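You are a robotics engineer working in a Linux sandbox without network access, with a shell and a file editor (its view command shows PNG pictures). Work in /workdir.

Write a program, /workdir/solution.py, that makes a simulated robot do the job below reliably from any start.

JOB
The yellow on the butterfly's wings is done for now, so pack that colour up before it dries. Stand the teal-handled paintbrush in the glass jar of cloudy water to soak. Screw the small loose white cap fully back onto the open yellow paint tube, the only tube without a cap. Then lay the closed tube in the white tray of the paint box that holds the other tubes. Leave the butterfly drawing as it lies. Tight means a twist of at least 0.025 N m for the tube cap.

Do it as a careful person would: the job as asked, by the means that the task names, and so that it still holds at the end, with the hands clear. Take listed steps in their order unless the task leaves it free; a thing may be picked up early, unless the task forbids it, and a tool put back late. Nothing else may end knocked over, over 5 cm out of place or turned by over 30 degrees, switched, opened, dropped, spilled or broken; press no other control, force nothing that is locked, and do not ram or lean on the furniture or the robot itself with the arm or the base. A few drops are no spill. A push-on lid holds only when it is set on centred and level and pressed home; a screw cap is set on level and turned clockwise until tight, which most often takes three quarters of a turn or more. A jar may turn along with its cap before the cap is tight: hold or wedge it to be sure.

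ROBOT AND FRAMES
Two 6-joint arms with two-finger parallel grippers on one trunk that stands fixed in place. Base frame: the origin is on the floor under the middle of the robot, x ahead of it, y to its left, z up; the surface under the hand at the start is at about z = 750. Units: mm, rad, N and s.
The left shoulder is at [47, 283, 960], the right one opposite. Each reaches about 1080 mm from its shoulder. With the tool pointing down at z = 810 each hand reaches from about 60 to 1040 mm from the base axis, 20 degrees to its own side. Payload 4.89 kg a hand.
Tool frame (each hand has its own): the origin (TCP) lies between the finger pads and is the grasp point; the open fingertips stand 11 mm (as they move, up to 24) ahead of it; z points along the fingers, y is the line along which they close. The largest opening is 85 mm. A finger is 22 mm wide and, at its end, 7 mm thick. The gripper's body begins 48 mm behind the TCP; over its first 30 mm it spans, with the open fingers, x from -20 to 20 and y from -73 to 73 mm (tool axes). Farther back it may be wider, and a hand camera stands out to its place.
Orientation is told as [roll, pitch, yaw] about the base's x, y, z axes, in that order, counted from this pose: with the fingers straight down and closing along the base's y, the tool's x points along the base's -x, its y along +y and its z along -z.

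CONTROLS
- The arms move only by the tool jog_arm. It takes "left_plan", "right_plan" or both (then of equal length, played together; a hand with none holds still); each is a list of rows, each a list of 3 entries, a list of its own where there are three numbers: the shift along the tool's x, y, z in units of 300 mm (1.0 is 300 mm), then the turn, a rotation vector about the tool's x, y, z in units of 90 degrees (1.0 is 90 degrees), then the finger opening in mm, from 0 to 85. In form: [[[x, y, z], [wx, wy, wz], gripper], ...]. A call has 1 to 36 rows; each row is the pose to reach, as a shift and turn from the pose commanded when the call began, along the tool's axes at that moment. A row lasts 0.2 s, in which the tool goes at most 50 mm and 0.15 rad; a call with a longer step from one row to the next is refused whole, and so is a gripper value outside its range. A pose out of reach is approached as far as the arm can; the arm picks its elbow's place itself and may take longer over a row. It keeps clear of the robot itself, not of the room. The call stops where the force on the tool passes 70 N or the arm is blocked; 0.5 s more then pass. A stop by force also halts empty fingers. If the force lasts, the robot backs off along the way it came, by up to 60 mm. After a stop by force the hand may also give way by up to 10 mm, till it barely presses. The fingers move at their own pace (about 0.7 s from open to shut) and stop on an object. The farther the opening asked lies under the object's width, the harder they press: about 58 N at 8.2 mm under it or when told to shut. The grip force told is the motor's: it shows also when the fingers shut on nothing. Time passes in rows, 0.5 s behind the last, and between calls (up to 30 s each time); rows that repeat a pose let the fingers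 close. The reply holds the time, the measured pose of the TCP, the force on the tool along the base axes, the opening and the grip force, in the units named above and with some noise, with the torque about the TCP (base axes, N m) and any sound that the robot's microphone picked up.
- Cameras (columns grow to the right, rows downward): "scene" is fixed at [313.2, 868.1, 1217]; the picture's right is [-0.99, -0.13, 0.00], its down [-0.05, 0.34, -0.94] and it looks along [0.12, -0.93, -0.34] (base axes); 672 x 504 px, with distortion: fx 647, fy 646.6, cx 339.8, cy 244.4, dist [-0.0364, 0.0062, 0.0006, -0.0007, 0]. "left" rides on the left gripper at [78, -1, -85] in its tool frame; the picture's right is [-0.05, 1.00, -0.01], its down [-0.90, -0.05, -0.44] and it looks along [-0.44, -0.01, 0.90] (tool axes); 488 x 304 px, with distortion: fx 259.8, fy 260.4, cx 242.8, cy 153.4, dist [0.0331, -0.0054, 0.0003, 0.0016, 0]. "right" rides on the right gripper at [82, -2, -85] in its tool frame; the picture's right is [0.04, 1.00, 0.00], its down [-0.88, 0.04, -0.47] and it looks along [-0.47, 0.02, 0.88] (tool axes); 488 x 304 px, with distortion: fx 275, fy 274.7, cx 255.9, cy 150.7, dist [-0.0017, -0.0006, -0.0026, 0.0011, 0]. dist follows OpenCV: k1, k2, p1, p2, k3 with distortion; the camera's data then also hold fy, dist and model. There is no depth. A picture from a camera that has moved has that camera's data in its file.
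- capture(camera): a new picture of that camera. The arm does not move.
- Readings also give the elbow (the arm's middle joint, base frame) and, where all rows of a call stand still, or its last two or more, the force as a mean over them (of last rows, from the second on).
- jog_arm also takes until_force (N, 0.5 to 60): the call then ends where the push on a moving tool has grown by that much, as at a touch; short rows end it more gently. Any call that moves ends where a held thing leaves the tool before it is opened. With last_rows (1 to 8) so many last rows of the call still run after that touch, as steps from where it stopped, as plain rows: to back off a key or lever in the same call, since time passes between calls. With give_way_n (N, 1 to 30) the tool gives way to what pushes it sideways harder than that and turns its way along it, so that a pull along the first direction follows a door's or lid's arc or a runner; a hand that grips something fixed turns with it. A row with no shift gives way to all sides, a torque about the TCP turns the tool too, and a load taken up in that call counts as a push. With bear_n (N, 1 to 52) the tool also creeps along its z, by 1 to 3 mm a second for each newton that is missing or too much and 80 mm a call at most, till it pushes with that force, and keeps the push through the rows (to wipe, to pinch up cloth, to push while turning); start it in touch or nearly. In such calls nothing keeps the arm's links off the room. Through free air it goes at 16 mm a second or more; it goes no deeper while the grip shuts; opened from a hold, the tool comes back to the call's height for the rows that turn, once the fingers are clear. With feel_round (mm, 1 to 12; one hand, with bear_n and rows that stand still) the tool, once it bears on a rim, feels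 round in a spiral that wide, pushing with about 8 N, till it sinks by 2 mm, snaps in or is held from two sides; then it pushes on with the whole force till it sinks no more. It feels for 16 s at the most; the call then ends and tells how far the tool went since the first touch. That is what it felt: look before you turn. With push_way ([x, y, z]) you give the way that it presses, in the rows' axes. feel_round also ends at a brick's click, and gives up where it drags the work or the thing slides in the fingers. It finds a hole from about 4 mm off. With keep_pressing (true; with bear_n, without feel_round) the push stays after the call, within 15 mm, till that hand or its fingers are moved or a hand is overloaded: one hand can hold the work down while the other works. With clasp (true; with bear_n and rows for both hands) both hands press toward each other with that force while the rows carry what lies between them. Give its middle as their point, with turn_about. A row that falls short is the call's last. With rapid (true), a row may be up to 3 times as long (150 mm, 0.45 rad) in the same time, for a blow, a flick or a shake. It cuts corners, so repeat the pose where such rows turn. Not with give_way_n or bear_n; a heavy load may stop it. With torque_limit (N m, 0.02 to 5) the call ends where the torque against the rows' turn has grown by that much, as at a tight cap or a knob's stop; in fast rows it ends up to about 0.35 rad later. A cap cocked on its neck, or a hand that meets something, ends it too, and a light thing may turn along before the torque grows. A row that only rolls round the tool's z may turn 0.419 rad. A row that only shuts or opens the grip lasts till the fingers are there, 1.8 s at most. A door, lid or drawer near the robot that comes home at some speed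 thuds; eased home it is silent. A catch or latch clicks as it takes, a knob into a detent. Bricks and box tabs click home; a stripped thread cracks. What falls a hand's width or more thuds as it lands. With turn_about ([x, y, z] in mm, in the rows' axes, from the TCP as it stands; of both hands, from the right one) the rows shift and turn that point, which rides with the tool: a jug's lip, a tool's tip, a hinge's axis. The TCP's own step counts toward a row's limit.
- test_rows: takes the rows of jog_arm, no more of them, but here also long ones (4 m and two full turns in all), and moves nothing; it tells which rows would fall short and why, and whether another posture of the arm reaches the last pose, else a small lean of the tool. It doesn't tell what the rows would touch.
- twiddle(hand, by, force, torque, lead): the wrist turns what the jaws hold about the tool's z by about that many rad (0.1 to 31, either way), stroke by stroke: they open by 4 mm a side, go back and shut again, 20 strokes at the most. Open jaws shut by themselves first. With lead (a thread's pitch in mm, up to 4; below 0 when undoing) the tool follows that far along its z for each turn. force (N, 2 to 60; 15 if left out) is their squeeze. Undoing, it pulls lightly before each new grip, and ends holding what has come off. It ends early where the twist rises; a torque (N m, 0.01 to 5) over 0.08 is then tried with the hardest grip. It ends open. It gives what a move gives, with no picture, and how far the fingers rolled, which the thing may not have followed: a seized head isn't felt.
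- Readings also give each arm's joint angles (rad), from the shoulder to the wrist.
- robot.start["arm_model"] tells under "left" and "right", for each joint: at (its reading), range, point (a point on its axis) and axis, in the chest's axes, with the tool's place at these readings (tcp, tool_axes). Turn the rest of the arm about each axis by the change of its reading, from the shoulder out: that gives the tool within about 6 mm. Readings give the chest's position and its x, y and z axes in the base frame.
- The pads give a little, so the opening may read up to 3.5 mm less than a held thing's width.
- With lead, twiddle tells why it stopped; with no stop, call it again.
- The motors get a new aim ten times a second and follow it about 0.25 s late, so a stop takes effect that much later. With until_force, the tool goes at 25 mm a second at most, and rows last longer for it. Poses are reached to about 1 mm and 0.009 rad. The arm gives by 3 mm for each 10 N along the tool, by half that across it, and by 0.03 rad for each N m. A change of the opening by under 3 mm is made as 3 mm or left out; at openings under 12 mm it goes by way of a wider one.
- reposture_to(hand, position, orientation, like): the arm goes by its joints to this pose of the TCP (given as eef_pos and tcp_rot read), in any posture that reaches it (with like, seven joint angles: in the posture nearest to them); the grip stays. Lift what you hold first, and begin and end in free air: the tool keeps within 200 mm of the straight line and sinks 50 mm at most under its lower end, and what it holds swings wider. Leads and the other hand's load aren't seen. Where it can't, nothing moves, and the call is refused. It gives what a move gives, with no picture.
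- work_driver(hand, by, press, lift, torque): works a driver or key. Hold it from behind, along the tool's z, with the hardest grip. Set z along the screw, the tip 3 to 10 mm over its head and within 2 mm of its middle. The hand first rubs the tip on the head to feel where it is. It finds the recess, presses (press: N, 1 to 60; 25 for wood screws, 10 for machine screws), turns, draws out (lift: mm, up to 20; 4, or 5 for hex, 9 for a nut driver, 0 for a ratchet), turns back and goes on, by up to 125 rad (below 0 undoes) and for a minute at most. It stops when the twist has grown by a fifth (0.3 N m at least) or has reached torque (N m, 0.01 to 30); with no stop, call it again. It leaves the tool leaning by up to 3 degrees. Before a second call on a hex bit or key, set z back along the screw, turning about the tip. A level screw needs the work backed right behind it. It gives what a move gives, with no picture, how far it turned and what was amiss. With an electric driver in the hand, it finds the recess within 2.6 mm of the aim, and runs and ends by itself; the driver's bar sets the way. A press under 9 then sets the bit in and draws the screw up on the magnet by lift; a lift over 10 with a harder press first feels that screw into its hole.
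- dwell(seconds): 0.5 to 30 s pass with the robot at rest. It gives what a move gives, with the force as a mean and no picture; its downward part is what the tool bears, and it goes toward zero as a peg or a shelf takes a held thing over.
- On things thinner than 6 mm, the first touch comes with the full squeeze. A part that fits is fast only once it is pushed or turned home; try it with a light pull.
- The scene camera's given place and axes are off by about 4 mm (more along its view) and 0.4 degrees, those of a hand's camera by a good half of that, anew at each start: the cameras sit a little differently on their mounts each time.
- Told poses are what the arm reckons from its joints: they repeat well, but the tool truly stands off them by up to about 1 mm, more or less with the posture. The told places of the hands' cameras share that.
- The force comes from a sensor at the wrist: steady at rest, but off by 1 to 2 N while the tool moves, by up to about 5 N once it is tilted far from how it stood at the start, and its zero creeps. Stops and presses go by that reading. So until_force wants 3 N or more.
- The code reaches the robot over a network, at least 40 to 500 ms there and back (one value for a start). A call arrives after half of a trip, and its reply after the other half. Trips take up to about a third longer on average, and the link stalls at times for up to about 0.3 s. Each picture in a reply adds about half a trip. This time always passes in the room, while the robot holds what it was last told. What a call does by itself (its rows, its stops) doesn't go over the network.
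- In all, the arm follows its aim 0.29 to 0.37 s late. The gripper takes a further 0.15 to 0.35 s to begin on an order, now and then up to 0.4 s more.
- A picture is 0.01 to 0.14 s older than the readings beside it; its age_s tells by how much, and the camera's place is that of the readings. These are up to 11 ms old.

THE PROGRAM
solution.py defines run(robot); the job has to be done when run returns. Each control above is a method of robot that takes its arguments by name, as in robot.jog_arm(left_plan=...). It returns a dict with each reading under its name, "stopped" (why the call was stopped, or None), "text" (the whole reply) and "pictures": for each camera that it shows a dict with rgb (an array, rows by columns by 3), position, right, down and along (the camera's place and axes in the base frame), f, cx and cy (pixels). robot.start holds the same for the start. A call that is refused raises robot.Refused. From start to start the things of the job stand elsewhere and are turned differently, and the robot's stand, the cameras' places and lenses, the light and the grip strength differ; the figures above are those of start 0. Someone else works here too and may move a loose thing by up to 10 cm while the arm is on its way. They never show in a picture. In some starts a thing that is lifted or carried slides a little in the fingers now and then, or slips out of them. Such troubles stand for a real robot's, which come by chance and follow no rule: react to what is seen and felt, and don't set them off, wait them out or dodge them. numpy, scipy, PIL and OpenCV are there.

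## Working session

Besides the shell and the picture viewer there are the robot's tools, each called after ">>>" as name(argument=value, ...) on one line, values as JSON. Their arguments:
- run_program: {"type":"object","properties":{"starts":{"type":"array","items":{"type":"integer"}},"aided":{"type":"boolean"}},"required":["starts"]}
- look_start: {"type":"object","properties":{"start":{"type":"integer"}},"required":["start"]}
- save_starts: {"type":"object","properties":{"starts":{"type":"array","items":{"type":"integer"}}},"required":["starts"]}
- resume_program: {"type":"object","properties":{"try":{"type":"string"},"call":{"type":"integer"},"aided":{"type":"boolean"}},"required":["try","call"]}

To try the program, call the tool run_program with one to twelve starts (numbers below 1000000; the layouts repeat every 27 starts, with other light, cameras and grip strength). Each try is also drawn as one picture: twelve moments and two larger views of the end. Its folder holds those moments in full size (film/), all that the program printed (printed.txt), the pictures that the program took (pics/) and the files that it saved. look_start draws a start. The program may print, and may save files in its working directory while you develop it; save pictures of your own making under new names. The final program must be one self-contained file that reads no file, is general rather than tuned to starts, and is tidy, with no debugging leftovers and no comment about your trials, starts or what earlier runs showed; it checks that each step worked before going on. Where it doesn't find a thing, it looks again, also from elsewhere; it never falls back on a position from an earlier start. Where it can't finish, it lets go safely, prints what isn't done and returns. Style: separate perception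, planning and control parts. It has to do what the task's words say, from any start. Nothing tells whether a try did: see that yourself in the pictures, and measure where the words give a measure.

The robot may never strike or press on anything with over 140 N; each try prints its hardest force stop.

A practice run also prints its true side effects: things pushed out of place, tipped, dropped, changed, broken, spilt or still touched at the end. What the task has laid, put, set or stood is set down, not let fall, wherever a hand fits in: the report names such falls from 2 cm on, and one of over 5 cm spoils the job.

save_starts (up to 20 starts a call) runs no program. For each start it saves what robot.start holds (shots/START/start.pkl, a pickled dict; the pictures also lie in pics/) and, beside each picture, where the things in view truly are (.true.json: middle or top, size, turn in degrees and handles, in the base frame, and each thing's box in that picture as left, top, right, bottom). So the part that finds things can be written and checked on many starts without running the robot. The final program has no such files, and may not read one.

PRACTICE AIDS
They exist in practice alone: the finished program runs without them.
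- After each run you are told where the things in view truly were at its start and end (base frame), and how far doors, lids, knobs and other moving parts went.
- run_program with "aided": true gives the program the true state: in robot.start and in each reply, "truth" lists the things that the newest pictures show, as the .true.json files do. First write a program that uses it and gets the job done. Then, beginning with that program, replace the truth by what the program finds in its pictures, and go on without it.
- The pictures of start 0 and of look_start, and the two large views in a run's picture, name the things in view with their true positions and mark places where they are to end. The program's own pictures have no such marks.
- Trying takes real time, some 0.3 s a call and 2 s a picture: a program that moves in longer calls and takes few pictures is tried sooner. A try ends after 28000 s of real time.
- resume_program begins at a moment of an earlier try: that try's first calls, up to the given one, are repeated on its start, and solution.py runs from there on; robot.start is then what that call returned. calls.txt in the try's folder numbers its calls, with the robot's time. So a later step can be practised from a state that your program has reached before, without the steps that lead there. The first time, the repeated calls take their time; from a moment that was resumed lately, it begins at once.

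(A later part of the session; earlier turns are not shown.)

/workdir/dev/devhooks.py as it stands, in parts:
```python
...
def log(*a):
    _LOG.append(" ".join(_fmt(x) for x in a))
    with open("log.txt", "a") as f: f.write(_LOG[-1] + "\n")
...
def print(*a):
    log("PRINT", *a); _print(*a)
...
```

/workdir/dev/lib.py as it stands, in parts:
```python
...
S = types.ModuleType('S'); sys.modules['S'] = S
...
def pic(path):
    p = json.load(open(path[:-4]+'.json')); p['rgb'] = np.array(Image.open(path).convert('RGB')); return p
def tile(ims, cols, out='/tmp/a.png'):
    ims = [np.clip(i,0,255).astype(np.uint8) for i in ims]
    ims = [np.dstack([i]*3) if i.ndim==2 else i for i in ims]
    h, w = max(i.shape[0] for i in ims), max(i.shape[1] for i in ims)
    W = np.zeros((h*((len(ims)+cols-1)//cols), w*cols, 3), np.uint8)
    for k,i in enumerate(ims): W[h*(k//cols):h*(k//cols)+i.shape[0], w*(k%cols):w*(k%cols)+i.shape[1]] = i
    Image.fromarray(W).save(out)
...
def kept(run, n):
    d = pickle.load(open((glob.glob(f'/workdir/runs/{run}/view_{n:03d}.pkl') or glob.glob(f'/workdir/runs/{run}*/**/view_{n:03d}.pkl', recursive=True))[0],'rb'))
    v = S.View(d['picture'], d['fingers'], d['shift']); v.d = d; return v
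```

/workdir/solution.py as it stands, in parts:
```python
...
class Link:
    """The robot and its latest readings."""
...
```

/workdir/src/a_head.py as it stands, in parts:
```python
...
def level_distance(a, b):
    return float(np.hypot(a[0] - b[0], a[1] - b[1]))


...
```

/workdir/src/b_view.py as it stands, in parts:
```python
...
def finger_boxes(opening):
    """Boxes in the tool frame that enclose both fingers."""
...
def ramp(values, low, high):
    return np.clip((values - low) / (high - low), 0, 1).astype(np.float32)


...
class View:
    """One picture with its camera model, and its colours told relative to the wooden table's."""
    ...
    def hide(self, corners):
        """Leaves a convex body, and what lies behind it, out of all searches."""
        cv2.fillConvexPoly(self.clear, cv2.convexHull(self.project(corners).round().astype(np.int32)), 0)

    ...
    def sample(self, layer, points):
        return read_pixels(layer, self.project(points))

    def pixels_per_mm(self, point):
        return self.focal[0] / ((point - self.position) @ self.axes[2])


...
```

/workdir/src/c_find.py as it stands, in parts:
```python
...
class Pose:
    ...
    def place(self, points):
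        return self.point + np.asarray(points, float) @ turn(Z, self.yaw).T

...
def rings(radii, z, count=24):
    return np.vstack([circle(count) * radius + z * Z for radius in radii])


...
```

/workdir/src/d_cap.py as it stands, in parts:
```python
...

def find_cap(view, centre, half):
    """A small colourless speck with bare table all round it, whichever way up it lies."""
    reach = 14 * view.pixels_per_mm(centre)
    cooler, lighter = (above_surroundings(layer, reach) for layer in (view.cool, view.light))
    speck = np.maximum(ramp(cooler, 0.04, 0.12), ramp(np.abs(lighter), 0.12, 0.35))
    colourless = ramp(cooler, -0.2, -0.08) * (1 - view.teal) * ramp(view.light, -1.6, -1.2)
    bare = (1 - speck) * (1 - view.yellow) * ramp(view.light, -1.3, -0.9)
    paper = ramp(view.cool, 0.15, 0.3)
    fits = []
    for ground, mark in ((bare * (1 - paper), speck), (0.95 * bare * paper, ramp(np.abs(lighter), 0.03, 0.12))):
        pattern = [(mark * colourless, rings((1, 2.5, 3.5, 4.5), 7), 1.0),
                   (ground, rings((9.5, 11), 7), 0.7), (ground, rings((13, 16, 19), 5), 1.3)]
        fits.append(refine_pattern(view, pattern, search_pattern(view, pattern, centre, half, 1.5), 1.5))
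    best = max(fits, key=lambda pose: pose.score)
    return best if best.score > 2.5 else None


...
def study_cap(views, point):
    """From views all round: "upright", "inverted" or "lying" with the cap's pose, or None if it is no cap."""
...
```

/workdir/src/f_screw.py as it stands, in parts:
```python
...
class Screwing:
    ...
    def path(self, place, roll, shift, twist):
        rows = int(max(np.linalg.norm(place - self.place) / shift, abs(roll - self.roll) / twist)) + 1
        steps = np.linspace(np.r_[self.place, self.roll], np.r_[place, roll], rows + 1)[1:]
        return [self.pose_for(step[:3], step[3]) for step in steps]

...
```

View /tmp/a.png

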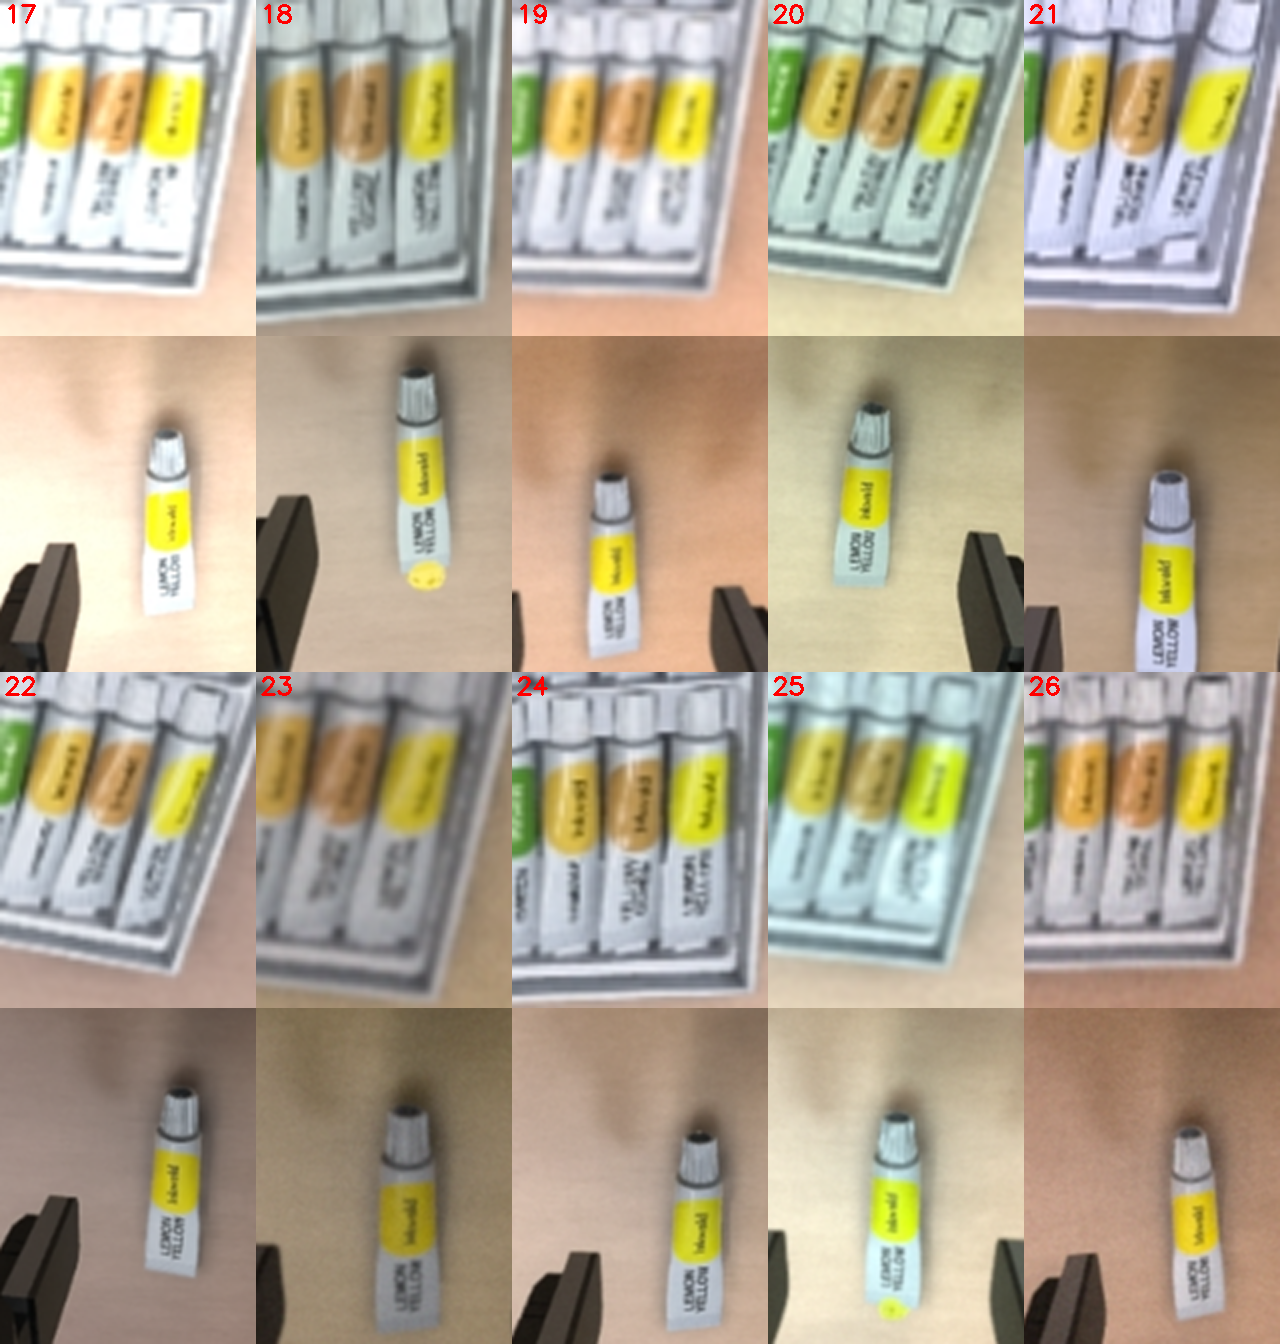

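```bash
cd /workdir && cat > /tmp/chk2.py <<'E'
import json, glob, numpy as np, cv2
jars={17:(472,471,796),18:(328,109,793),19:(406,249,799),20:(368,372,800),21:(479,367,791),22:(355,263,792),23:(342,386,804),24:(383,331,796),25:(371,93,802),26:(421,198,803)}
def proj(c,p):
    l=np.array([c['right'],c['down'],c['along']])@(np.array(p)-c['position'])
    return l[0]/l[2]*c['f']+c['cx'], l[1]/l[2]*c['fy']+c['cy']
tiles=[]
for s,p in jars.items():
    al=sorted(glob.glob(f'runs/036_start{s}/pics/*.png'))
    i=max(k for k,f in enumerate(al) if 'scene' in f)
    f=al[i+1]; c=json.load(open(f[:-3]+'json')); im=cv2.imread(f)
    u,v=proj(c,p)
    t=cv2.resize(cv2.getRectSubPix(im,(128,128),(u+20,v)),None,fx=2,fy=2,interpolation=cv2.INTER_CUBIC)
    cv2.putText(t,str(s),(4,22),0,0.8,(0,0,255),2); tiles.append(t)
cv2.imwrite('/tmp/b.png',np.vstack([np.hstack(tiles[:5]),np.hstack(tiles[5:])]))
E
python /tmp/chk2.py; for s in 17 18 20 26; do echo "$s: $(ls runs/036_start$s/pics | grep png | sed 's/.png//; s/_right/r/; s/_left/l/; s/_scene/s/' | tr '\n' ' ')"; done
```

```text
17: 000l 000r 000s 002l 005l 007l 010l 012l 028s 029l 031s 039l 041l 045r 047r 050r 053r 055r 058r 061r 063r 066r 068r 077r 080r 082r 085r 087r 090r 092r 095r 097r 099r 102r 105r 107r 110r 112r 114r 117r 137l 140l 142l 162r 164r 167r 170l 172l 174l 177l 232r 234r 237r 240l 242l 244l 246l 347r 349r 351r 353r 356r 357r 359r 376r 385r 
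18: 000l 000r 000s 002l 005l 007l 010l 013l 032s 033l 035s 044l 046l 050r 053r 056r 059r 061r 064r 067r 069r 072r 074r 077r 111r 114r 116r 119r 121r 123r 126r 128r 130r 133r 135r 169l 171l 174l 192r 194r 196r 200l 202l 204l 206l 311r 314r 316r 318r 320r 321r 323r 354r 361r 
20: 000l 000r 000s 002l 005l 007l 010l 012l 028s 029l 031s 040l 042l 046r 048r 051r 054r 056r 059r 062r 064r 067r 069r 072r 104l 106l 109l 128r 130r 133r 136l 138l 141l 143l 243r 245r 248r 250r 252r 253r 255r 278r 285r 
26: 000l 000r 000s 002l 005l 007l 010l 012l 029s 030l 032s 040l 042l 046r 049r 052r 055r 057r 060r 063r 065r 068r 070r 073r 100l 102l 105l 124r 126r 145r 148r 150r 152r 155r 157r 159r 161r 164r 166r 205r 208r 210r 212r 214r 216r 219r 243l 246l 248l 266r 268r 270r 274l 276l 278l 280l 317r 319r 322r 325l 327l 329l 331l 350r 352r 354r 356r 358r 360r 362r 365r 367r 369r 404r 406r 408r 410r 412r 414r 417r 433l 435l 437l 452r 454r 456r 459l 462l 464l 466l 561r 563r 565r 567r 569r 570r 573r 592r 601r 
```

View /tmp/b.png

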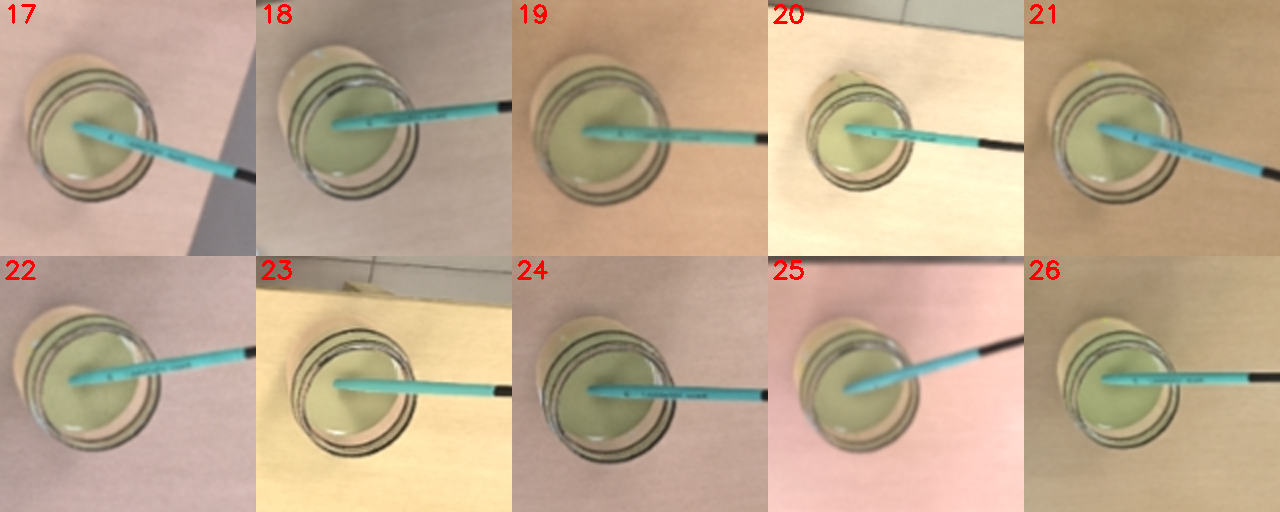

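```bash
cd /workdir && python - <<'E'
import cv2, numpy as np
L=[(17,'061_right'),(17,'068_right'),(17,'077_right'),(17,'114_right'),
   (18,'077_right'),(18,'111_right'),(18,'114_right'),(18,'135_right'),
   (26,'124_right'),(26,'126_right'),(26,'145_right'),(26,'159_right'),
   (26,'322_right'),(26,'350_right'),(26,'362_right'),(26,'412_right')]
T=[]
for s,n in L:
    im=cv2.imread(f'runs/036_start{s}/pics/{n}.png'); im=cv2.resize(im,(400,250),interpolation=cv2.INTER_AREA)
    cv2.putText(im,f'{s}:{n}',(4,18),0,0.55,(0,0,255),2); T.append(im)
cv2.imwrite('/tmp/a.png',np.vstack([np.hstack(T[i:i+4]) for i in range(0,16,4)]))
E
sed -n 52,70p runs/036_start17/calls.txt | tr '\n' ';'; echo; sed -n 62,100p runs/036_start18/calls.txt | tr '\n' ';'
```

```text
52 100.3 s capture;53 104.2 s jog_arm;54 104.4 s capture;55 109.6 s jog_arm;56 111.2 s jog_arm;57 112.6 s jog_arm;58 117.4 s jog_arm;59 119.0 s jog_arm;60 122.6 s jog_arm;61 122.7 s capture;62 127.1 s jog_arm;63 127.3 s capture;64 133.0 s jog_arm;65 133.2 s capture;66 138.9 s jog_arm;67 139.1 s capture;68 143.3 s jog_arm;69 143.5 s capture;70 147.5 s jog_arm;
62 131.5 s jog_arm;63 132.9 s jog_arm;64 134.2 s jog_arm;65 135.5 s jog_arm;66 136.9 s jog_arm;67 138.4 s jog_arm;68 140.1 s jog_arm;69 142.3 s jog_arm;70 143.8 s jog_arm;71 145.2 s jog_arm;72 146.9 s jog_arm;73 149.1 s jog_arm;74 150.6 s jog_arm;75 152.1 s jog_arm;76 153.9 s jog_arm;77 154.7 s jog_arm;78 156.1 s jog_arm;79 157.5 s jog_arm;80 159.1 s jog_arm;81 160.2 s jog_arm;82 161.9 s jog_arm;83 163.2 s jog_arm;84 164.7 s jog_arm;85 168.7 s jog_arm;86 170.5 s jog_arm;87 174.4 s jog_arm;88 174.8 s capture;89 179.2 s jog_arm;90 179.5 s capture;91 185.4 s jog_arm;92 185.7 s capture;93 191.7 s jog_arm;94 192.0 s capture;95 196.4 s jog_arm;96 196.7 s capture;97 200.5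 s jog_arm;98 200.9 s capture;99 206.0 s jog_arm;100 206.4 s capture;
```

View /tmp/a.png

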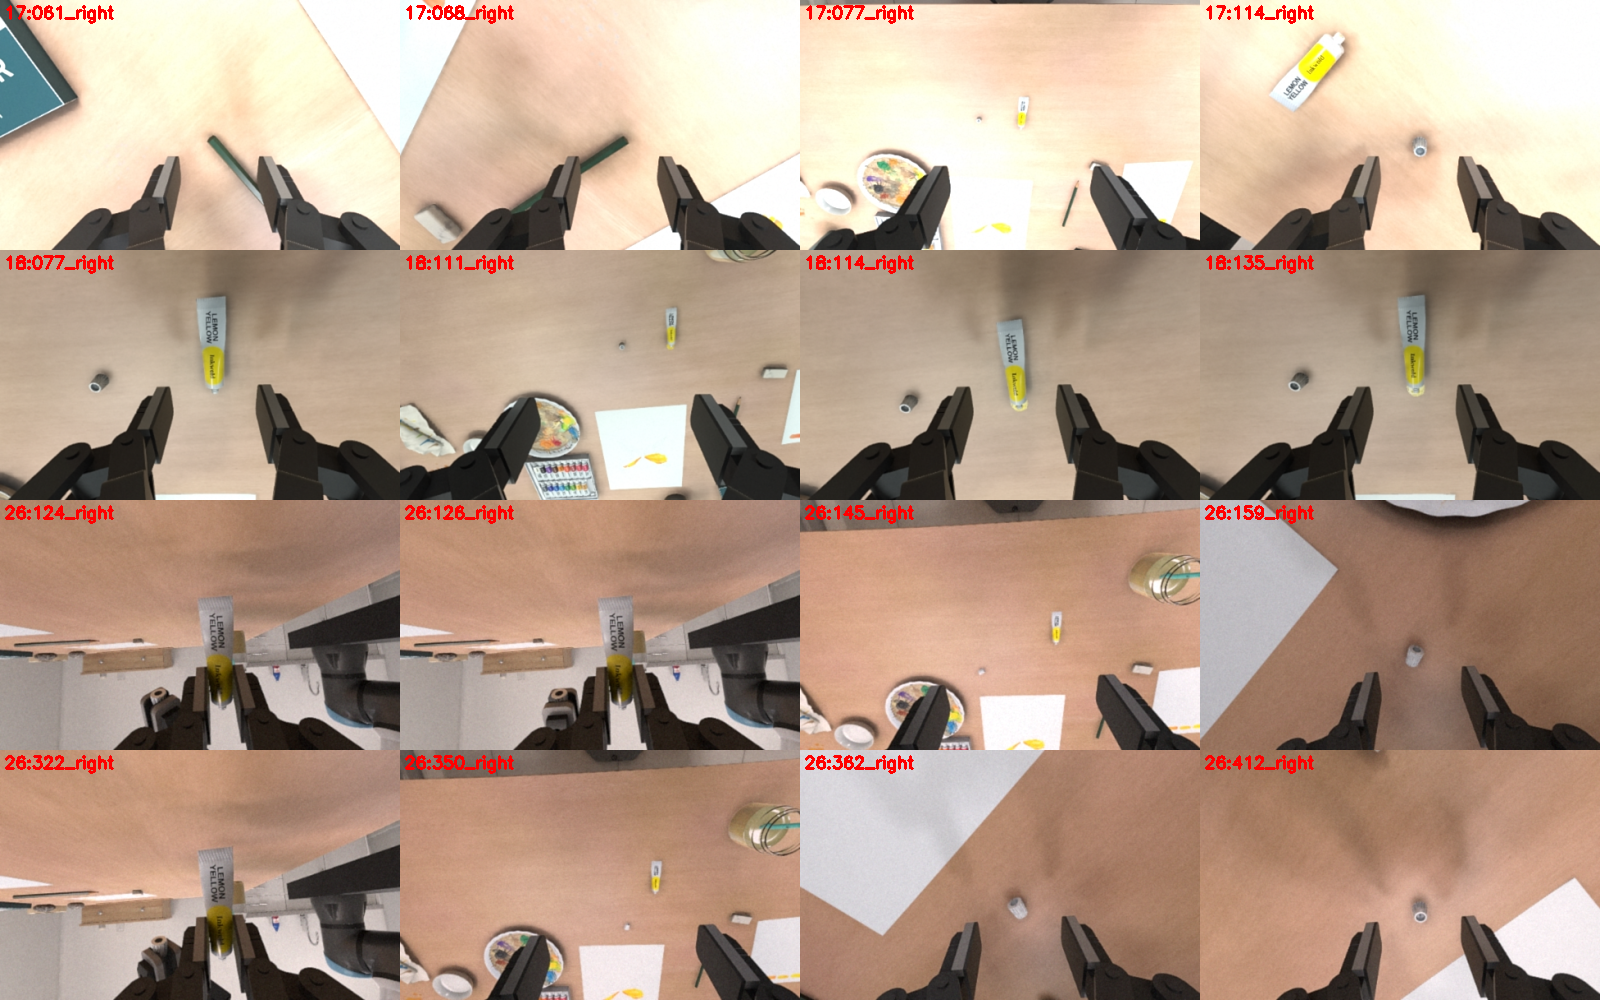

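```bash
cd /workdir && cat dev/ev_cap.py; sed -n 1,60p dev/devhooks.py; cat dev/build.sh; ls runs | wc -l; ls shots | wc -l
```

```text
import sys; sys.path.insert(0,'/workdir/dev')
from lib import *; import re
from multiprocessing import Pool
cv2.setNumThreads(1)
def job(a):
    run,ns,p,s=a; logs=[]; S.log=lambda *x: logs.append(np.round(np.array(x[1],float),2).tolist())
    r=S.study_cap([kept(run,n) for n in ns],p)
    return f"{run[:3]}_{run[9:]} {ns[0]} {p[:2].round().astype(int)} {s} {r and r[0]} {r and round(np.degrees(r[1].yaw))} "+str(logs).replace(' ','').replace('0.','.')
J=[];seen=set()
for f in sorted(glob.glob(f'/workdir/runs/{sys.argv[1]}/log.txt')):
    run=f.split('/')[-2]; txt=re.sub(r'.*stops so far.*\n','',open(f).read())
    for k,m in enumerate(re.finditer(r'close cap <(\[.*?\]).*s=(.*)>\n((?:   \[\d+ picture right\]\n){3,4})',txt)):
        p=np.array(eval(m[1])); key=(run,*(p[:2]//12))
        if key in seen or (k==0 and len(sys.argv)<3): continue
        seen.add(key); J.append((run,[int(n) for n in re.findall(r'\d+',m[3])],p,m[2]))
if __name__=='__main__':
    with Pool(2) as P: print('\n'.join(P.map(job,J)))


import pickle, time
_LOG = []
def _fmt(a):
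    if isinstance(a, Pose): return f"<{np.round(a.point, 1).tolist()} {np.degrees(a.yaw):.1f}d s={a.score:.2f}>"
    if isinstance(a, np.ndarray): return str(np.round(a.astype(float), 2).tolist())
    if isinstance(a, (float, np.floating)): return f"{a:.2f}"
    return str(a)
def log(*a):
    _LOG.append(" ".join(_fmt(x) for x in a))
    with open("log.txt", "a") as f: f.write(_LOG[-1] + "\n")
_print = print
def print(*a):
    log("PRINT", *a); _print(*a)
_N = [0]
def trace(link, control, arguments):
    _N[0] += 1
    r = link.readings
    extra = [l[:160] for l in r["text"].split("\n") if l and not l.startswith(("left_", "right_", "chest", "clock", "left joints", "right joints", "stops so far"))]
    if extra: log(f"   [{_N[0]} t={r['clock']}]", *extra, "| w", r["left_gripper_width"], r["right_gripper_width"], "f", r["left_grasp_force"], r["right_grasp_force"])
    with open("trace.txt", "a") as f:
        f.write(f"{_N[0]} t={r['clock']} {list(arguments)} " + " ".join(f"{s[0].upper()} {r[s+'_eef_pos']} F{r[s+'_force']} w{r[s+'_gripper_width']} g{r[s+'_grasp_force']}" for s in ("left", "right")) + f" {r['stopped'] or ''}\n")
_picture, _view_init, _LAST = Link.picture, View.__init__, {}
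def _pic(self, camera):
    _N[0] += 1
    log(f"   [{_N[0]} picture {camera}]")
    _LAST.update(side=camera, readings={k: v for k, v in self.readings.items() if k not in ("pictures", "text")})
    return _picture(self, camera)
def _init(self, picture, hidden=(), shift=0.0):
    with open(f"view_{_N[0]:03d}.pkl", "wb") as f:
        pickle.dump(dict(picture=picture, fingers=hidden, shift=shift, **_LAST), f)
    _view_init(self, picture, hidden, shift)
Link.picture, View.__init__ = _pic, _init
#!/bin/bash
# build.sh [final] : concatenates src into solution.py (dev build keeps "# DEV" lines and the hooks)
cd /workdir
if [ "$1" = final ]; then cat src/*.py | grep -v '# DEV$' > solution.py
else cat src/*.py dev/devhooks.py $1 > solution.py; fi
python3 -c "import ast;ast.parse(open('/workdir/solution.py').read())" && wc -l solution.py
123
17
```

```bash
cd /workdir && cat dev/lib.py; grep -n "DEV" src/d_cap.py; grep -n "def study_cap" -A24 src/d_cap.py; cat runs/036_start17/pics/061_right.json; nproc; ls runs/*/view_*.pkl | wc -l
```

```text
import glob, json, pickle, sys, types
import numpy as np, cv2
from PIL import Image
S = types.ModuleType('S'); sys.modules['S'] = S
exec(compile(''.join(open(f).read() for f in sorted(glob.glob('/workdir/src/*.py'))), 'src', 'exec'), S.__dict__)
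np.set_printoptions(precision=2, suppress=True, linewidth=200)
def truth(s):
    out = {}
    for c in ['scene','left','right']:
        for t in json.load(open(f'/workdir/shots/{s%27}/pics/000_{c}.true.json'))['things']:
            if t['name']=='tube cap' and t['tilt']==90: continue
            out[t['name']] = t
    return out
def shot(s, cam):
    d = pickle.load(open(f'/workdir/shots/{s}/start.pkl','rb'))
    hid = [] if cam=='scene' else [b @ S.DOWN.T + d[cam+'_eef_pos'] for b in S.finger_boxes(85)]
    return S.View(d['pictures'][cam], hid)
def pic(path):
    p = json.load(open(path[:-4]+'.json')); p['rgb'] = np.array(Image.open(path).convert('RGB')); return p
def tile(ims, cols, out='/tmp/a.png'):
    ims = [np.clip(i,0,255).astype(np.uint8) for i in ims]
    ims = [np.dstack([i]*3) if i.ndim==2 else i for i in ims]
    h, w = max(i.shape[0] for i in ims), max(i.shape[1] for i in ims)
    W = np.zeros((h*((len(ims)+cols-1)//cols), w*cols, 3), np.uint8)
    for k,i in enumerate(ims): W[h*(k//cols):h*(k//cols)+i.shape[0], w*(k%cols):w*(k%cols)+i.shape[1]] = i
    Image.fromarray(W).save(out)
def ortho(v, c, yaw, hx, hy, step, layer=None, grid=10):
    a, b = np.arange(-hx, hx, step), np.arange(-hy, hy, step)
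    P = np.array(c,float) + a[None,:,None]*S.heading(yaw) + b[:,None,None]*S.heading(yaw-np.pi/2)
    im = v.sample(v.rgb if layer is None else layer, P).copy()
    if grid:
        for i in np.where(np.abs((a+step/2) % grid) < step)[0]:
            for j in np.where(np.abs((b+step/2) % grid) < step)[0]: im[j:j+2,i:i+2] = (255,0,0) if abs(a[i])>1 and abs(b[j])>1 else (0,0,255)
    return im

S.log = lambda *a: None
def kept(run, n):
    d = pickle.load(open((glob.glob(f'/workdir/runs/{run}/view_{n:03d}.pkl') or glob.glob(f'/workdir/runs/{run}*/**/view_{n:03d}.pkl', recursive=True))[0],'rb'))
    v = S.View(d['picture'], d['fingers'], d['shift']); v.d = d; return v
88:    log("specks", [round(speck.score, 2) for _, speck in specks])  # DEV
92:    log("ring", [round(end.score, 2) for _, end in ends])  # DEV
98:        log("lying fit", [round(pose.score, 2) for pose in fits])  # DEV
104:    log("broad", broad)  # DEV
128:        log("neck dot", pixel, contrast)  # DEV
140:    log("neck", fit.x[:3] - guess, fit.x[3:], fit.fun[:-4])  # DEV
150:        log("mouth dot", pixel, contrast)  # DEV
162:    log("mouth", fit.x[:3] - reach * Z, fit.x[3:], fit.fun[:-4])  # DEV
84:def study_cap(views, point):
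85-    """From views all round: "upright", "inverted" or "lying" with the cap's pose, or None if it is no cap."""
86-    specks = [(view, find_cap(view, point, 40)) for view in views]
87-    specks = [(view, speck) for view, speck in specks if speck and level_distance(speck.point, point) < 10]
88-    log("specks", [round(speck.score, 2) for _, speck in specks])  # DEV
89-    if len(specks) < max(2, len(views) - 1) or np.mean([speck.score for _, speck in specks]) < 2.66:
90-        return None
91-    ends = [(view, fit_cap_end(view, speck)) for view, speck in specks]
92-    log("ring", [round(end.score, 2) for _, end in ends])  # DEV
93-    ringed = np.mean([end.score for _, end in ends])
94-    if ringed < 0.25:
95-        point, yaws = np.mean([speck.point for _, speck in specks], axis=0), np.radians(np.arange(0, 360, 7.5))
96-        fits = max(zip(*(fit_lying_cap(view, point, yaws) for view, _ in specks)),
97-                   key=lambda poses: sum(pose.score for pose in poses))
98-        log("lying fit", [round(pose.score, 2) for pose in fits])  # DEV
99-        if np.mean([pose.score for pose in fits]) > max(0.45, 3 * ringed):
100-            return "lying", Pose(np.mean([pose.point for pose in fits], axis=0), fits[0].yaw)
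101-    if ringed < 0.14:
102-        return None
103-    broad = np.mean([end_ring(view, end, 5.0) - end_ring(view, end, 1.5) for view, end in ends])
104-    log("broad", broad)  # DEV
105-    return "inverted" if broad > 0.65 else "upright", Pose(np.mean([end.point for _, end in ends], axis=0))
106-
107-
108-def find_dot(view, layer, point, axes, radius, leeway):
{"position": [876.1, 19.1, 886.0], "right": [-0.7346, -0.6767, -0.0507], "down": [-0.6346, 0.6587, 0.4042], "along": [-0.2401, 0.3291, -0.9133], "f": 241.1, "cx": 244.6, "cy": 148.4, "fy": 240.9, "dist": [0.0138, -0.014, -0.0003, -0.0009, 0], "model": "radial", "age_s": 0.049}2
5885
```

```bash
cd /workdir && cat >> dev/lib.py <<'E'
def final_view(run, n, side='right', opening=50):
    p0, p = pic(f'/workdir/runs/{run}/pics/000_{side}.png'), pic(f'/workdir/runs/{run}/pics/{n:03d}_{side}.png')
    A = lambda q: np.array([q['right'], q['down'], q['along']]).T
    axes = A(p) @ A(p0).T @ S.DOWN
    pos = np.array(p['position']) - axes @ [80, -1, -85]
    return S.View(p, [b @ axes.T + pos for b in S.finger_boxes(opening)])
E
cat > /tmp/r17.py <<'E'
import sys; sys.path.insert(0,'/workdir/dev')
from lib import *
S.log=print
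R='036_start17'
for n in (55,87):
    v=final_view(R,n,opening=85)
    print('saturated', (v.rgb[...,0]>250).mean(), (v.rgb.min(axis=2)>245).mean())
    for _ in range(4):
        g=S.find_cap(v,np.array([480,-60,750.]),260); print(n,g)
        if not g: break
        v.hide(g.point+S.rings([15],5))
for c,ns,p in ((58,(61,63,66,68),(800,60)),(90,(92,95,97,99),(800,60)),(105,(107,110,112,114),(506,-135))):
    g=S.find_cap(final_view(R,c),np.array([*p,750.]),130); print(c,g)
    if g:
        vs=[final_view(R,n) for n in ns]
        print(S.study_cap(vs,g.point))
        for v in vs:
            P=g.place(S.rings((1,2.5,3.5),7)); print('   ',[round(float(v.sample(l,P).mean()),2) for l in (v.light,v.cool,v.greenish)], v.sample(v.rgb,P).mean(axis=0))
tile([final_view(R,n).rgb for n in (55,58,90,102,105,63)],3)
E
python /tmp/r17.py
```

```text
saturated 0.8529713114754098 0.21191490509059535
55 Pose(point=array([459.76, -34.95, 750.  ]), yaw=np.float64(0.0), score=np.float64(2.5635952949523926))
55 Pose(point=array([ 499.57, -134.65,  750.  ]), yaw=np.float64(0.0), score=np.float64(2.5136871337890625))
55 None
saturated 0.8596918140638481 0.33806082830025885
87 Pose(point=array([729.89,  83.29, 750.  ]), yaw=np.float64(0.0), score=np.float64(2.512240409851074))
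87 None
58 Pose(point=array([815.97,  72.96, 750.  ]), yaw=np.float64(0.0), score=np.float64(2.600543975830078))
specks [np.float64(2.74), np.float64(2.64), np.float64(2.67)]
ring [0.08, 0.05, 0.12]
lying fit [np.float64(0.77), np.float64(0.51), np.float64(0.62)]
('lying', Pose(point=array([818.83,  73.78, 750.  ]), yaw=np.float64(6.021385919380437), score=0.0))
    [-0.8, 0.17, 0.21] [ 96.72 116.24  96.97]
    [-0.94, 0.25, 0.27] [68.78 75.01 63.41]
    [-0.27, 0.27, 0.21] [144.26 150.94 140.89]
    [-0.7, 0.13, 0.19] [114.37 110.67  91.  ]
90 Pose(point=array([817.07,  72.19, 750.  ]), yaw=np.float64(0.0), score=np.float64(2.576648712158203))
specks [np.float64(2.7), np.float64(2.64), np.float64(2.6), np.float64(2.63)]
None
    [-0.85, 0.23, 0.28] [ 85.55 106.14  87.95]
    [-1.0, 0.27, 0.29] [64.36 72.63 61.35]
    [-0.14, 0.23, 0.18] [182.95 184.21 170.68]
    [-0.57, 0.07, 0.13] [143.13 131.88 109.02]
105 Pose(point=array([ 501.69, -135.3 ,  750.  ]), yaw=np.float64(0.0), score=np.float64(2.8969688415527344))
specks [np.float64(2.96), np.float64(2.88), np.float64(2.94)]
ring [0.18, 0.39, 0.4]
broad 0.29865995
('upright', Pose(point=array([ 505.22, -135.57,  750.  ]), yaw=0.0, score=0.0))
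    [-0.07, 0.19, 0.06] [218.67 220.17 220.44]
    [-0.28, 0.25, 0.14] [156.27 151.66 146.83]
    [-0.0, 0.27, 0.15] [205.89 201.49 198.13]
    [-0.19, 0.32, 0.16] [175.25 178.7  180.69]
```

View /tmp/a.png

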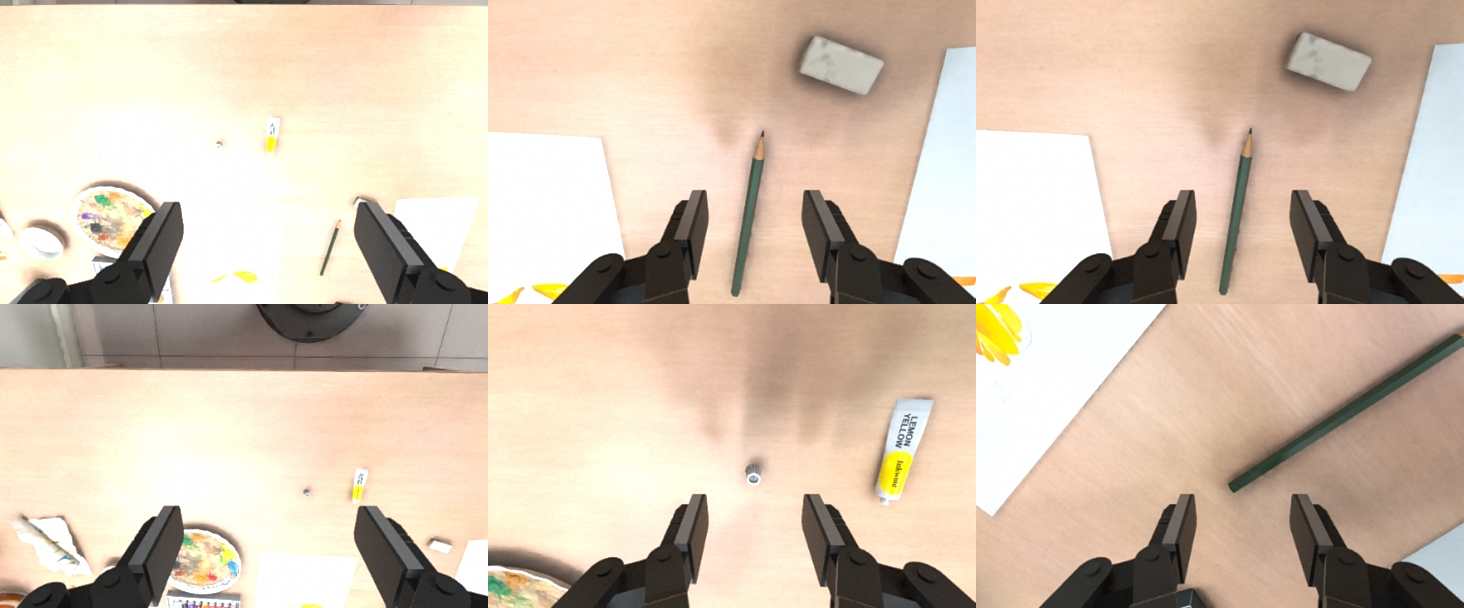

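```bash
cd /workdir && cp -r src /tmp/src_036 && python - <<'E'
p='src/d_cap.py'; s=open(p).read()
s=s.replace('''def find_cap(view, centre, half):''','''def near_streaks(mask, length):
    """Marks the blobs of a mask that run on for more than so many pixels, and a margin round them."""
    _, labels, stats, _ = cv2.connectedComponentsWithStats(mask.astype(np.uint8))
    streaks = mask & (np.hypot(stats[:, cv2.CC_STAT_WIDTH], stats[:, cv2.CC_STAT_HEIGHT]) > length)[labels]
    return cv2.dilate(streaks.astype(np.float32), None, iterations=int(length / 10) + 1)


def find_cap(view, centre, half):''')
s=s.replace('''    colourless = ramp(cooler, -0.2, -0.08) * (1 - view.teal) * ramp(view.light, -1.6, -1.2)
''','''    rods = near_streaks(lighter * view.clear < -0.6, 2.5 * reach)
    colourless = ramp(cooler, -0.2, -0.08) * (1 - view.teal) * ramp(view.light, -1.6, -1.2)
''')
s=s.replace("pattern = [(mark * colourless, rings","pattern = [(mark * colourless * (1 - rods), rings")
open(p,'w').write(s)
E
python /tmp/r17.py; grep -h -m3 -B3 "close cap" runs/034_start56/log.txt
python - <<'E'
import glob, cv2, numpy as np
R={}
for d in sorted(glob.glob('/workdir/runs/*/pics'))+sorted(glob.glob('/workdir/shots/*/pics')):
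    s=d.split('/')[-2].split('start')[-1]
    if not s.isdigit() or s in R: continue
    try: R[s]=[int(np.median(cv2.imread(f'{d}/000_{c}.png')[40:160,120:360].mean(axis=2))) for c in ('left','right')]
    except Exception as e: pass
print(len(R)); print(sorted(R.items(), key=lambda kv:-kv[1][1])[:8]); print(sorted(R.items(), key=lambda kv:-kv[1][0])[:8]); print(sorted(R.items(), key=lambda kv:kv[1][1])[:5])
E
```

```text
saturated 0.8529713114754098 0.21191490509059535
55 Pose(point=array([459.76, -34.95, 750.  ]), yaw=np.float64(0.0), score=np.float64(2.5635952949523926))
55 Pose(point=array([ 499.57, -134.65,  750.  ]), yaw=np.float64(0.0), score=np.float64(2.5136871337890625))
55 Pose(point=array([622.4 , 193.54, 750.  ]), yaw=np.float64(0.0), score=np.float64(2.844466209411621))
55 None
saturated 0.8596918140638481 0.33806082830025885
87 None
58 None
90 None
105 Pose(point=array([ 501.69, -135.3 ,  750.  ]), yaw=np.float64(0.0), score=np.float64(2.8969688415527344))
specks [np.float64(2.96), np.float64(2.88), np.float64(2.94)]
ring [0.18, 0.39, 0.4]
broad 0.29865995
('upright', Pose(point=array([ 505.22, -135.57,  750.  ]), yaw=0.0, score=0.0))
    [-0.07, 0.19, 0.06] [218.67 220.17 220.44]
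    [-0.28, 0.25, 0.14] [156.27 151.66 146.83]
    [-0.0, 0.27, 0.15] [205.89 201.49 198.13]
    [-0.19, 0.32, 0.16] [175.25 178.7  180.69]
   [45 picture right]
survey cap <[458.6, -102.8, 751.1] 0.0d s=2.98>
   [47 picture right]
close cap <[458.0, -101.9, 751.1] 0.0d s=2.91>
57
[('17', [179, 249]), ('25', [212, 214]), ('39', [131, 208]), ('9', [206, 206]), ('20', [192, 202]), ('43', [143, 197]), ('95', [171, 197]), ('30', [170, 196])]
[('27', [216, 167]), ('25', [212, 214]), ('59', [207, 182]), ('9', [206, 206]), ('58', [202, 171]), ('23', [202, 132]), ('36', [198, 188]), ('37', [198, 170])]
[('28', [150, 125]), ('23', [202, 132]), ('38', [153, 133]), ('16', [152, 135]), ('42', [157, 141])]
```

```bash
cd /workdir && python - <<'E'
p='src/d_cap.py'; s=open(p).read()
s=s.replace("    return best if best.score > 2.5 else None","    return best if best.score > np.interp(view.pixels_per_mm(centre), [0.8, 1.2], [2.3, 2.5]) else None")
open(p,'w').write(s)
E
cat > dev/ev_speck.py <<'E'
import sys; sys.path.insert(0,'/workdir/dev')
from lib import *; import re, os
from multiprocessing import Pool
cv2.setNumThreads(1)
O = types.ModuleType('O'); sys.modules['O'] = O
exec(compile(''.join(open(f).read() for f in sorted(glob.glob('/tmp/src_036/*.py'))), 'old', 'exec'), O.__dict__); O.log=S.log
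def job(a):
    run,n,p,half,kind=a
    try: v=kept(run,n)
    except Exception: return None
    o,w=O.find_cap(v,p,half),S.find_cap(v,p,half)
    same = (o is None and w is None) or (o and w and S.level_distance(o.point,w.point)<1.5 and abs(o.score-w.score)<0.03)
    f=lambda g: g and (g.point[:2].round().tolist(), round(float(g.score),2))
    return 'same' if same else f'{run} {n} {kind} at {p[:2].round()} old {f(o)} new {f(w)}'
J=[]
for f in sorted(glob.glob('/workdir/runs/0[23]*/log.txt')):
    run=f.split('/')[-2]; txt=re.sub(r'.*stops so far.*\n','',open(f).read())
    for m in re.finditer(r'\[(\d+) picture right\]\n(survey|close) cap <(\[.*?\])',txt): J.append((run,int(m[1]),np.array(eval(m[3])),60,m[2]))
    for m in re.finditer(r'close cap <(\[.*?\]).*s=(.*)>\n((?:   \[\d+ picture right\]\n){3,4})',txt):
        J+=[(run,int(n),np.array(eval(m[1])),40,'round') for n in re.findall(r'\d+',m[3])]
    for m in re.finditer(r'\[(\d+) picture left\]\n\w* ?cap <(\[.*?\])',txt): J.append((run,int(m[1]),np.array(eval(m[2])),60,'left'))
if __name__=='__main__':
    with Pool(2) as P: R=[r for r in P.map(job,J) if r]
    print(len(R), R.count('same'), sum(j[4]=='left' for j in J)); print('\n'.join([r for r in R if r!='same'][:70]))
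E
time python dev/ev_speck.py
```

```text
1274 1234 285
027_start1 300 close at [644. 182.] old ([644.0, 182.0], 2.52) new None
029_start13 123 survey at [681.  32.] old ([681.0, 32.0], 2.71) new None
029_start13 233 survey at [681.  33.] old ([680.0, 33.0], 2.68) new None
029_start13 272 survey at [679.  33.] old ([679.0, 33.0], 2.71) new None
029_start13 401 survey at [678.  34.] old ([678.0, 34.0], 2.69) new None
029_start13 129 round at [801.  10.] old ([808.0, 6.0], 2.58) new None
029_start13 133 round at [801.  10.] old ([802.0, 13.0], 2.67) new None
029_start13 239 round at [802.  10.] old ([808.0, 6.0], 2.57) new None
029_start13 245 round at [802.  10.] old ([809.0, 12.0], 2.64) new None
029_start9 341 survey at [664. 122.] old ([665.0, 122.0], 2.68) new None
029_start9 389 close at [789. 113.] old ([789.0, 113.0], 2.58) new None
029_start9 391 round at [789. 113.] old ([794.0, 110.0], 2.61) new None
029_start9 393 round at [789. 113.] old ([786.0, 110.0], 2.65) new None
029_start9 395 round at [789. 113.] old ([786.0, 118.0], 2.73) new None
029_start9 397 round at [789. 113.] old ([794.0, 118.0], 2.61) new None
030_start13 119 survey at [680.  32.] old ([681.0, 32.0], 2.71) new None
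030_start13 127 survey at [802.   9.] old ([801.0, 9.0], 2.74) new None
030_start13 189 survey at [679.  32.] old ([679.0, 33.0], 2.7) new None
030_start13 207 survey at [801.   9.] old ([801.0, 9.0], 2.71) new None
030_start13 269 survey at [682.  32.] old ([682.0, 32.0], 2.68) new None
030_start13 287 survey at [802.   8.] old ([803.0, 8.0], 2.75) new None
030_start13 350 survey at [681.  32.] old ([681.0, 32.0], 2.73) new None
030_start13 366 survey at [681.  32.] old ([681.0, 32.0], 2.72) new None
030_start13 431 survey at [681.  32.] old ([681.0, 32.0], 2.72) new None
030_start13 439 survey at [802.   9.] old ([802.0, 9.0], 2.75) new None
030_start13 508 survey at [680.  33.] old ([681.0, 32.0], 2.67) new None
030_start13 524 survey at [802.   8.] old ([802.0, 8.0], 2.73) new None
030_start13 536 close at [805.  10.] old ([805.0, 10.0], 2.52) new None
030_start13 195 round at [803.  10.] old ([808.0, 6.0], 2.58) new None
030_start13 201 round at [803.  10.] old ([808.0, 13.0], 2.66) new None
030_start13 275 round at [801.  10.] old ([808.0, 7.0], 2.57) new None
030_start13 279 round at [801.  10.] old ([803.0, 12.0], 2.67) new None
030_start13 281 round at [801.  10.] old ([808.0, 14.0], 2.64) new None
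030_start13 356 round at [802.  11.] old ([808.0, 7.0], 2.58) new None
030_start13 360 round at [802.  11.] old ([803.0, 13.0], 2.67) new None
030_start13 514 round at [801.  11.] old ([808.0, 6.0], 2.57) new None
030_start13 518 round at [801.  11.] old ([803.0, 13.0], 2.67) new None
030_start13 520 round at [801.  11.] old ([809.0, 12.0], 2.64) new None
030_start13 538 round at [805.  10.] old ([808.0, 6.0], 2.57) new None
030_start13 544 round at [805.  10.] old ([809.0, 12.0], 2.65) new None
real	0m42.303s
user	1m13.280s
sys	0m5.044s
```

```bash
cd /workdir && cat > dev/burn.py <<'E'

_pic2, _GAIN = Link.picture, {}
def _burnt(self, camera):
    p = dict(_pic2(self, camera))
    if camera != "scene":
        if camera not in _GAIN:
            _GAIN[camera] = max(1.0, 252 / np.median(np.asarray(self.robot.start["pictures"][camera]["rgb"], float)[40:160, 120:360].mean(axis=2)))
            log("gain", camera, _GAIN[camera])
        p["rgb"] = np.clip(np.asarray(p["rgb"], float) * _GAIN[camera], 0, 255).astype(np.uint8)
    return p
Link.picture = _burnt
E
dev/build.sh "dev/burn.py"
```

```text
1822 solution.py
```

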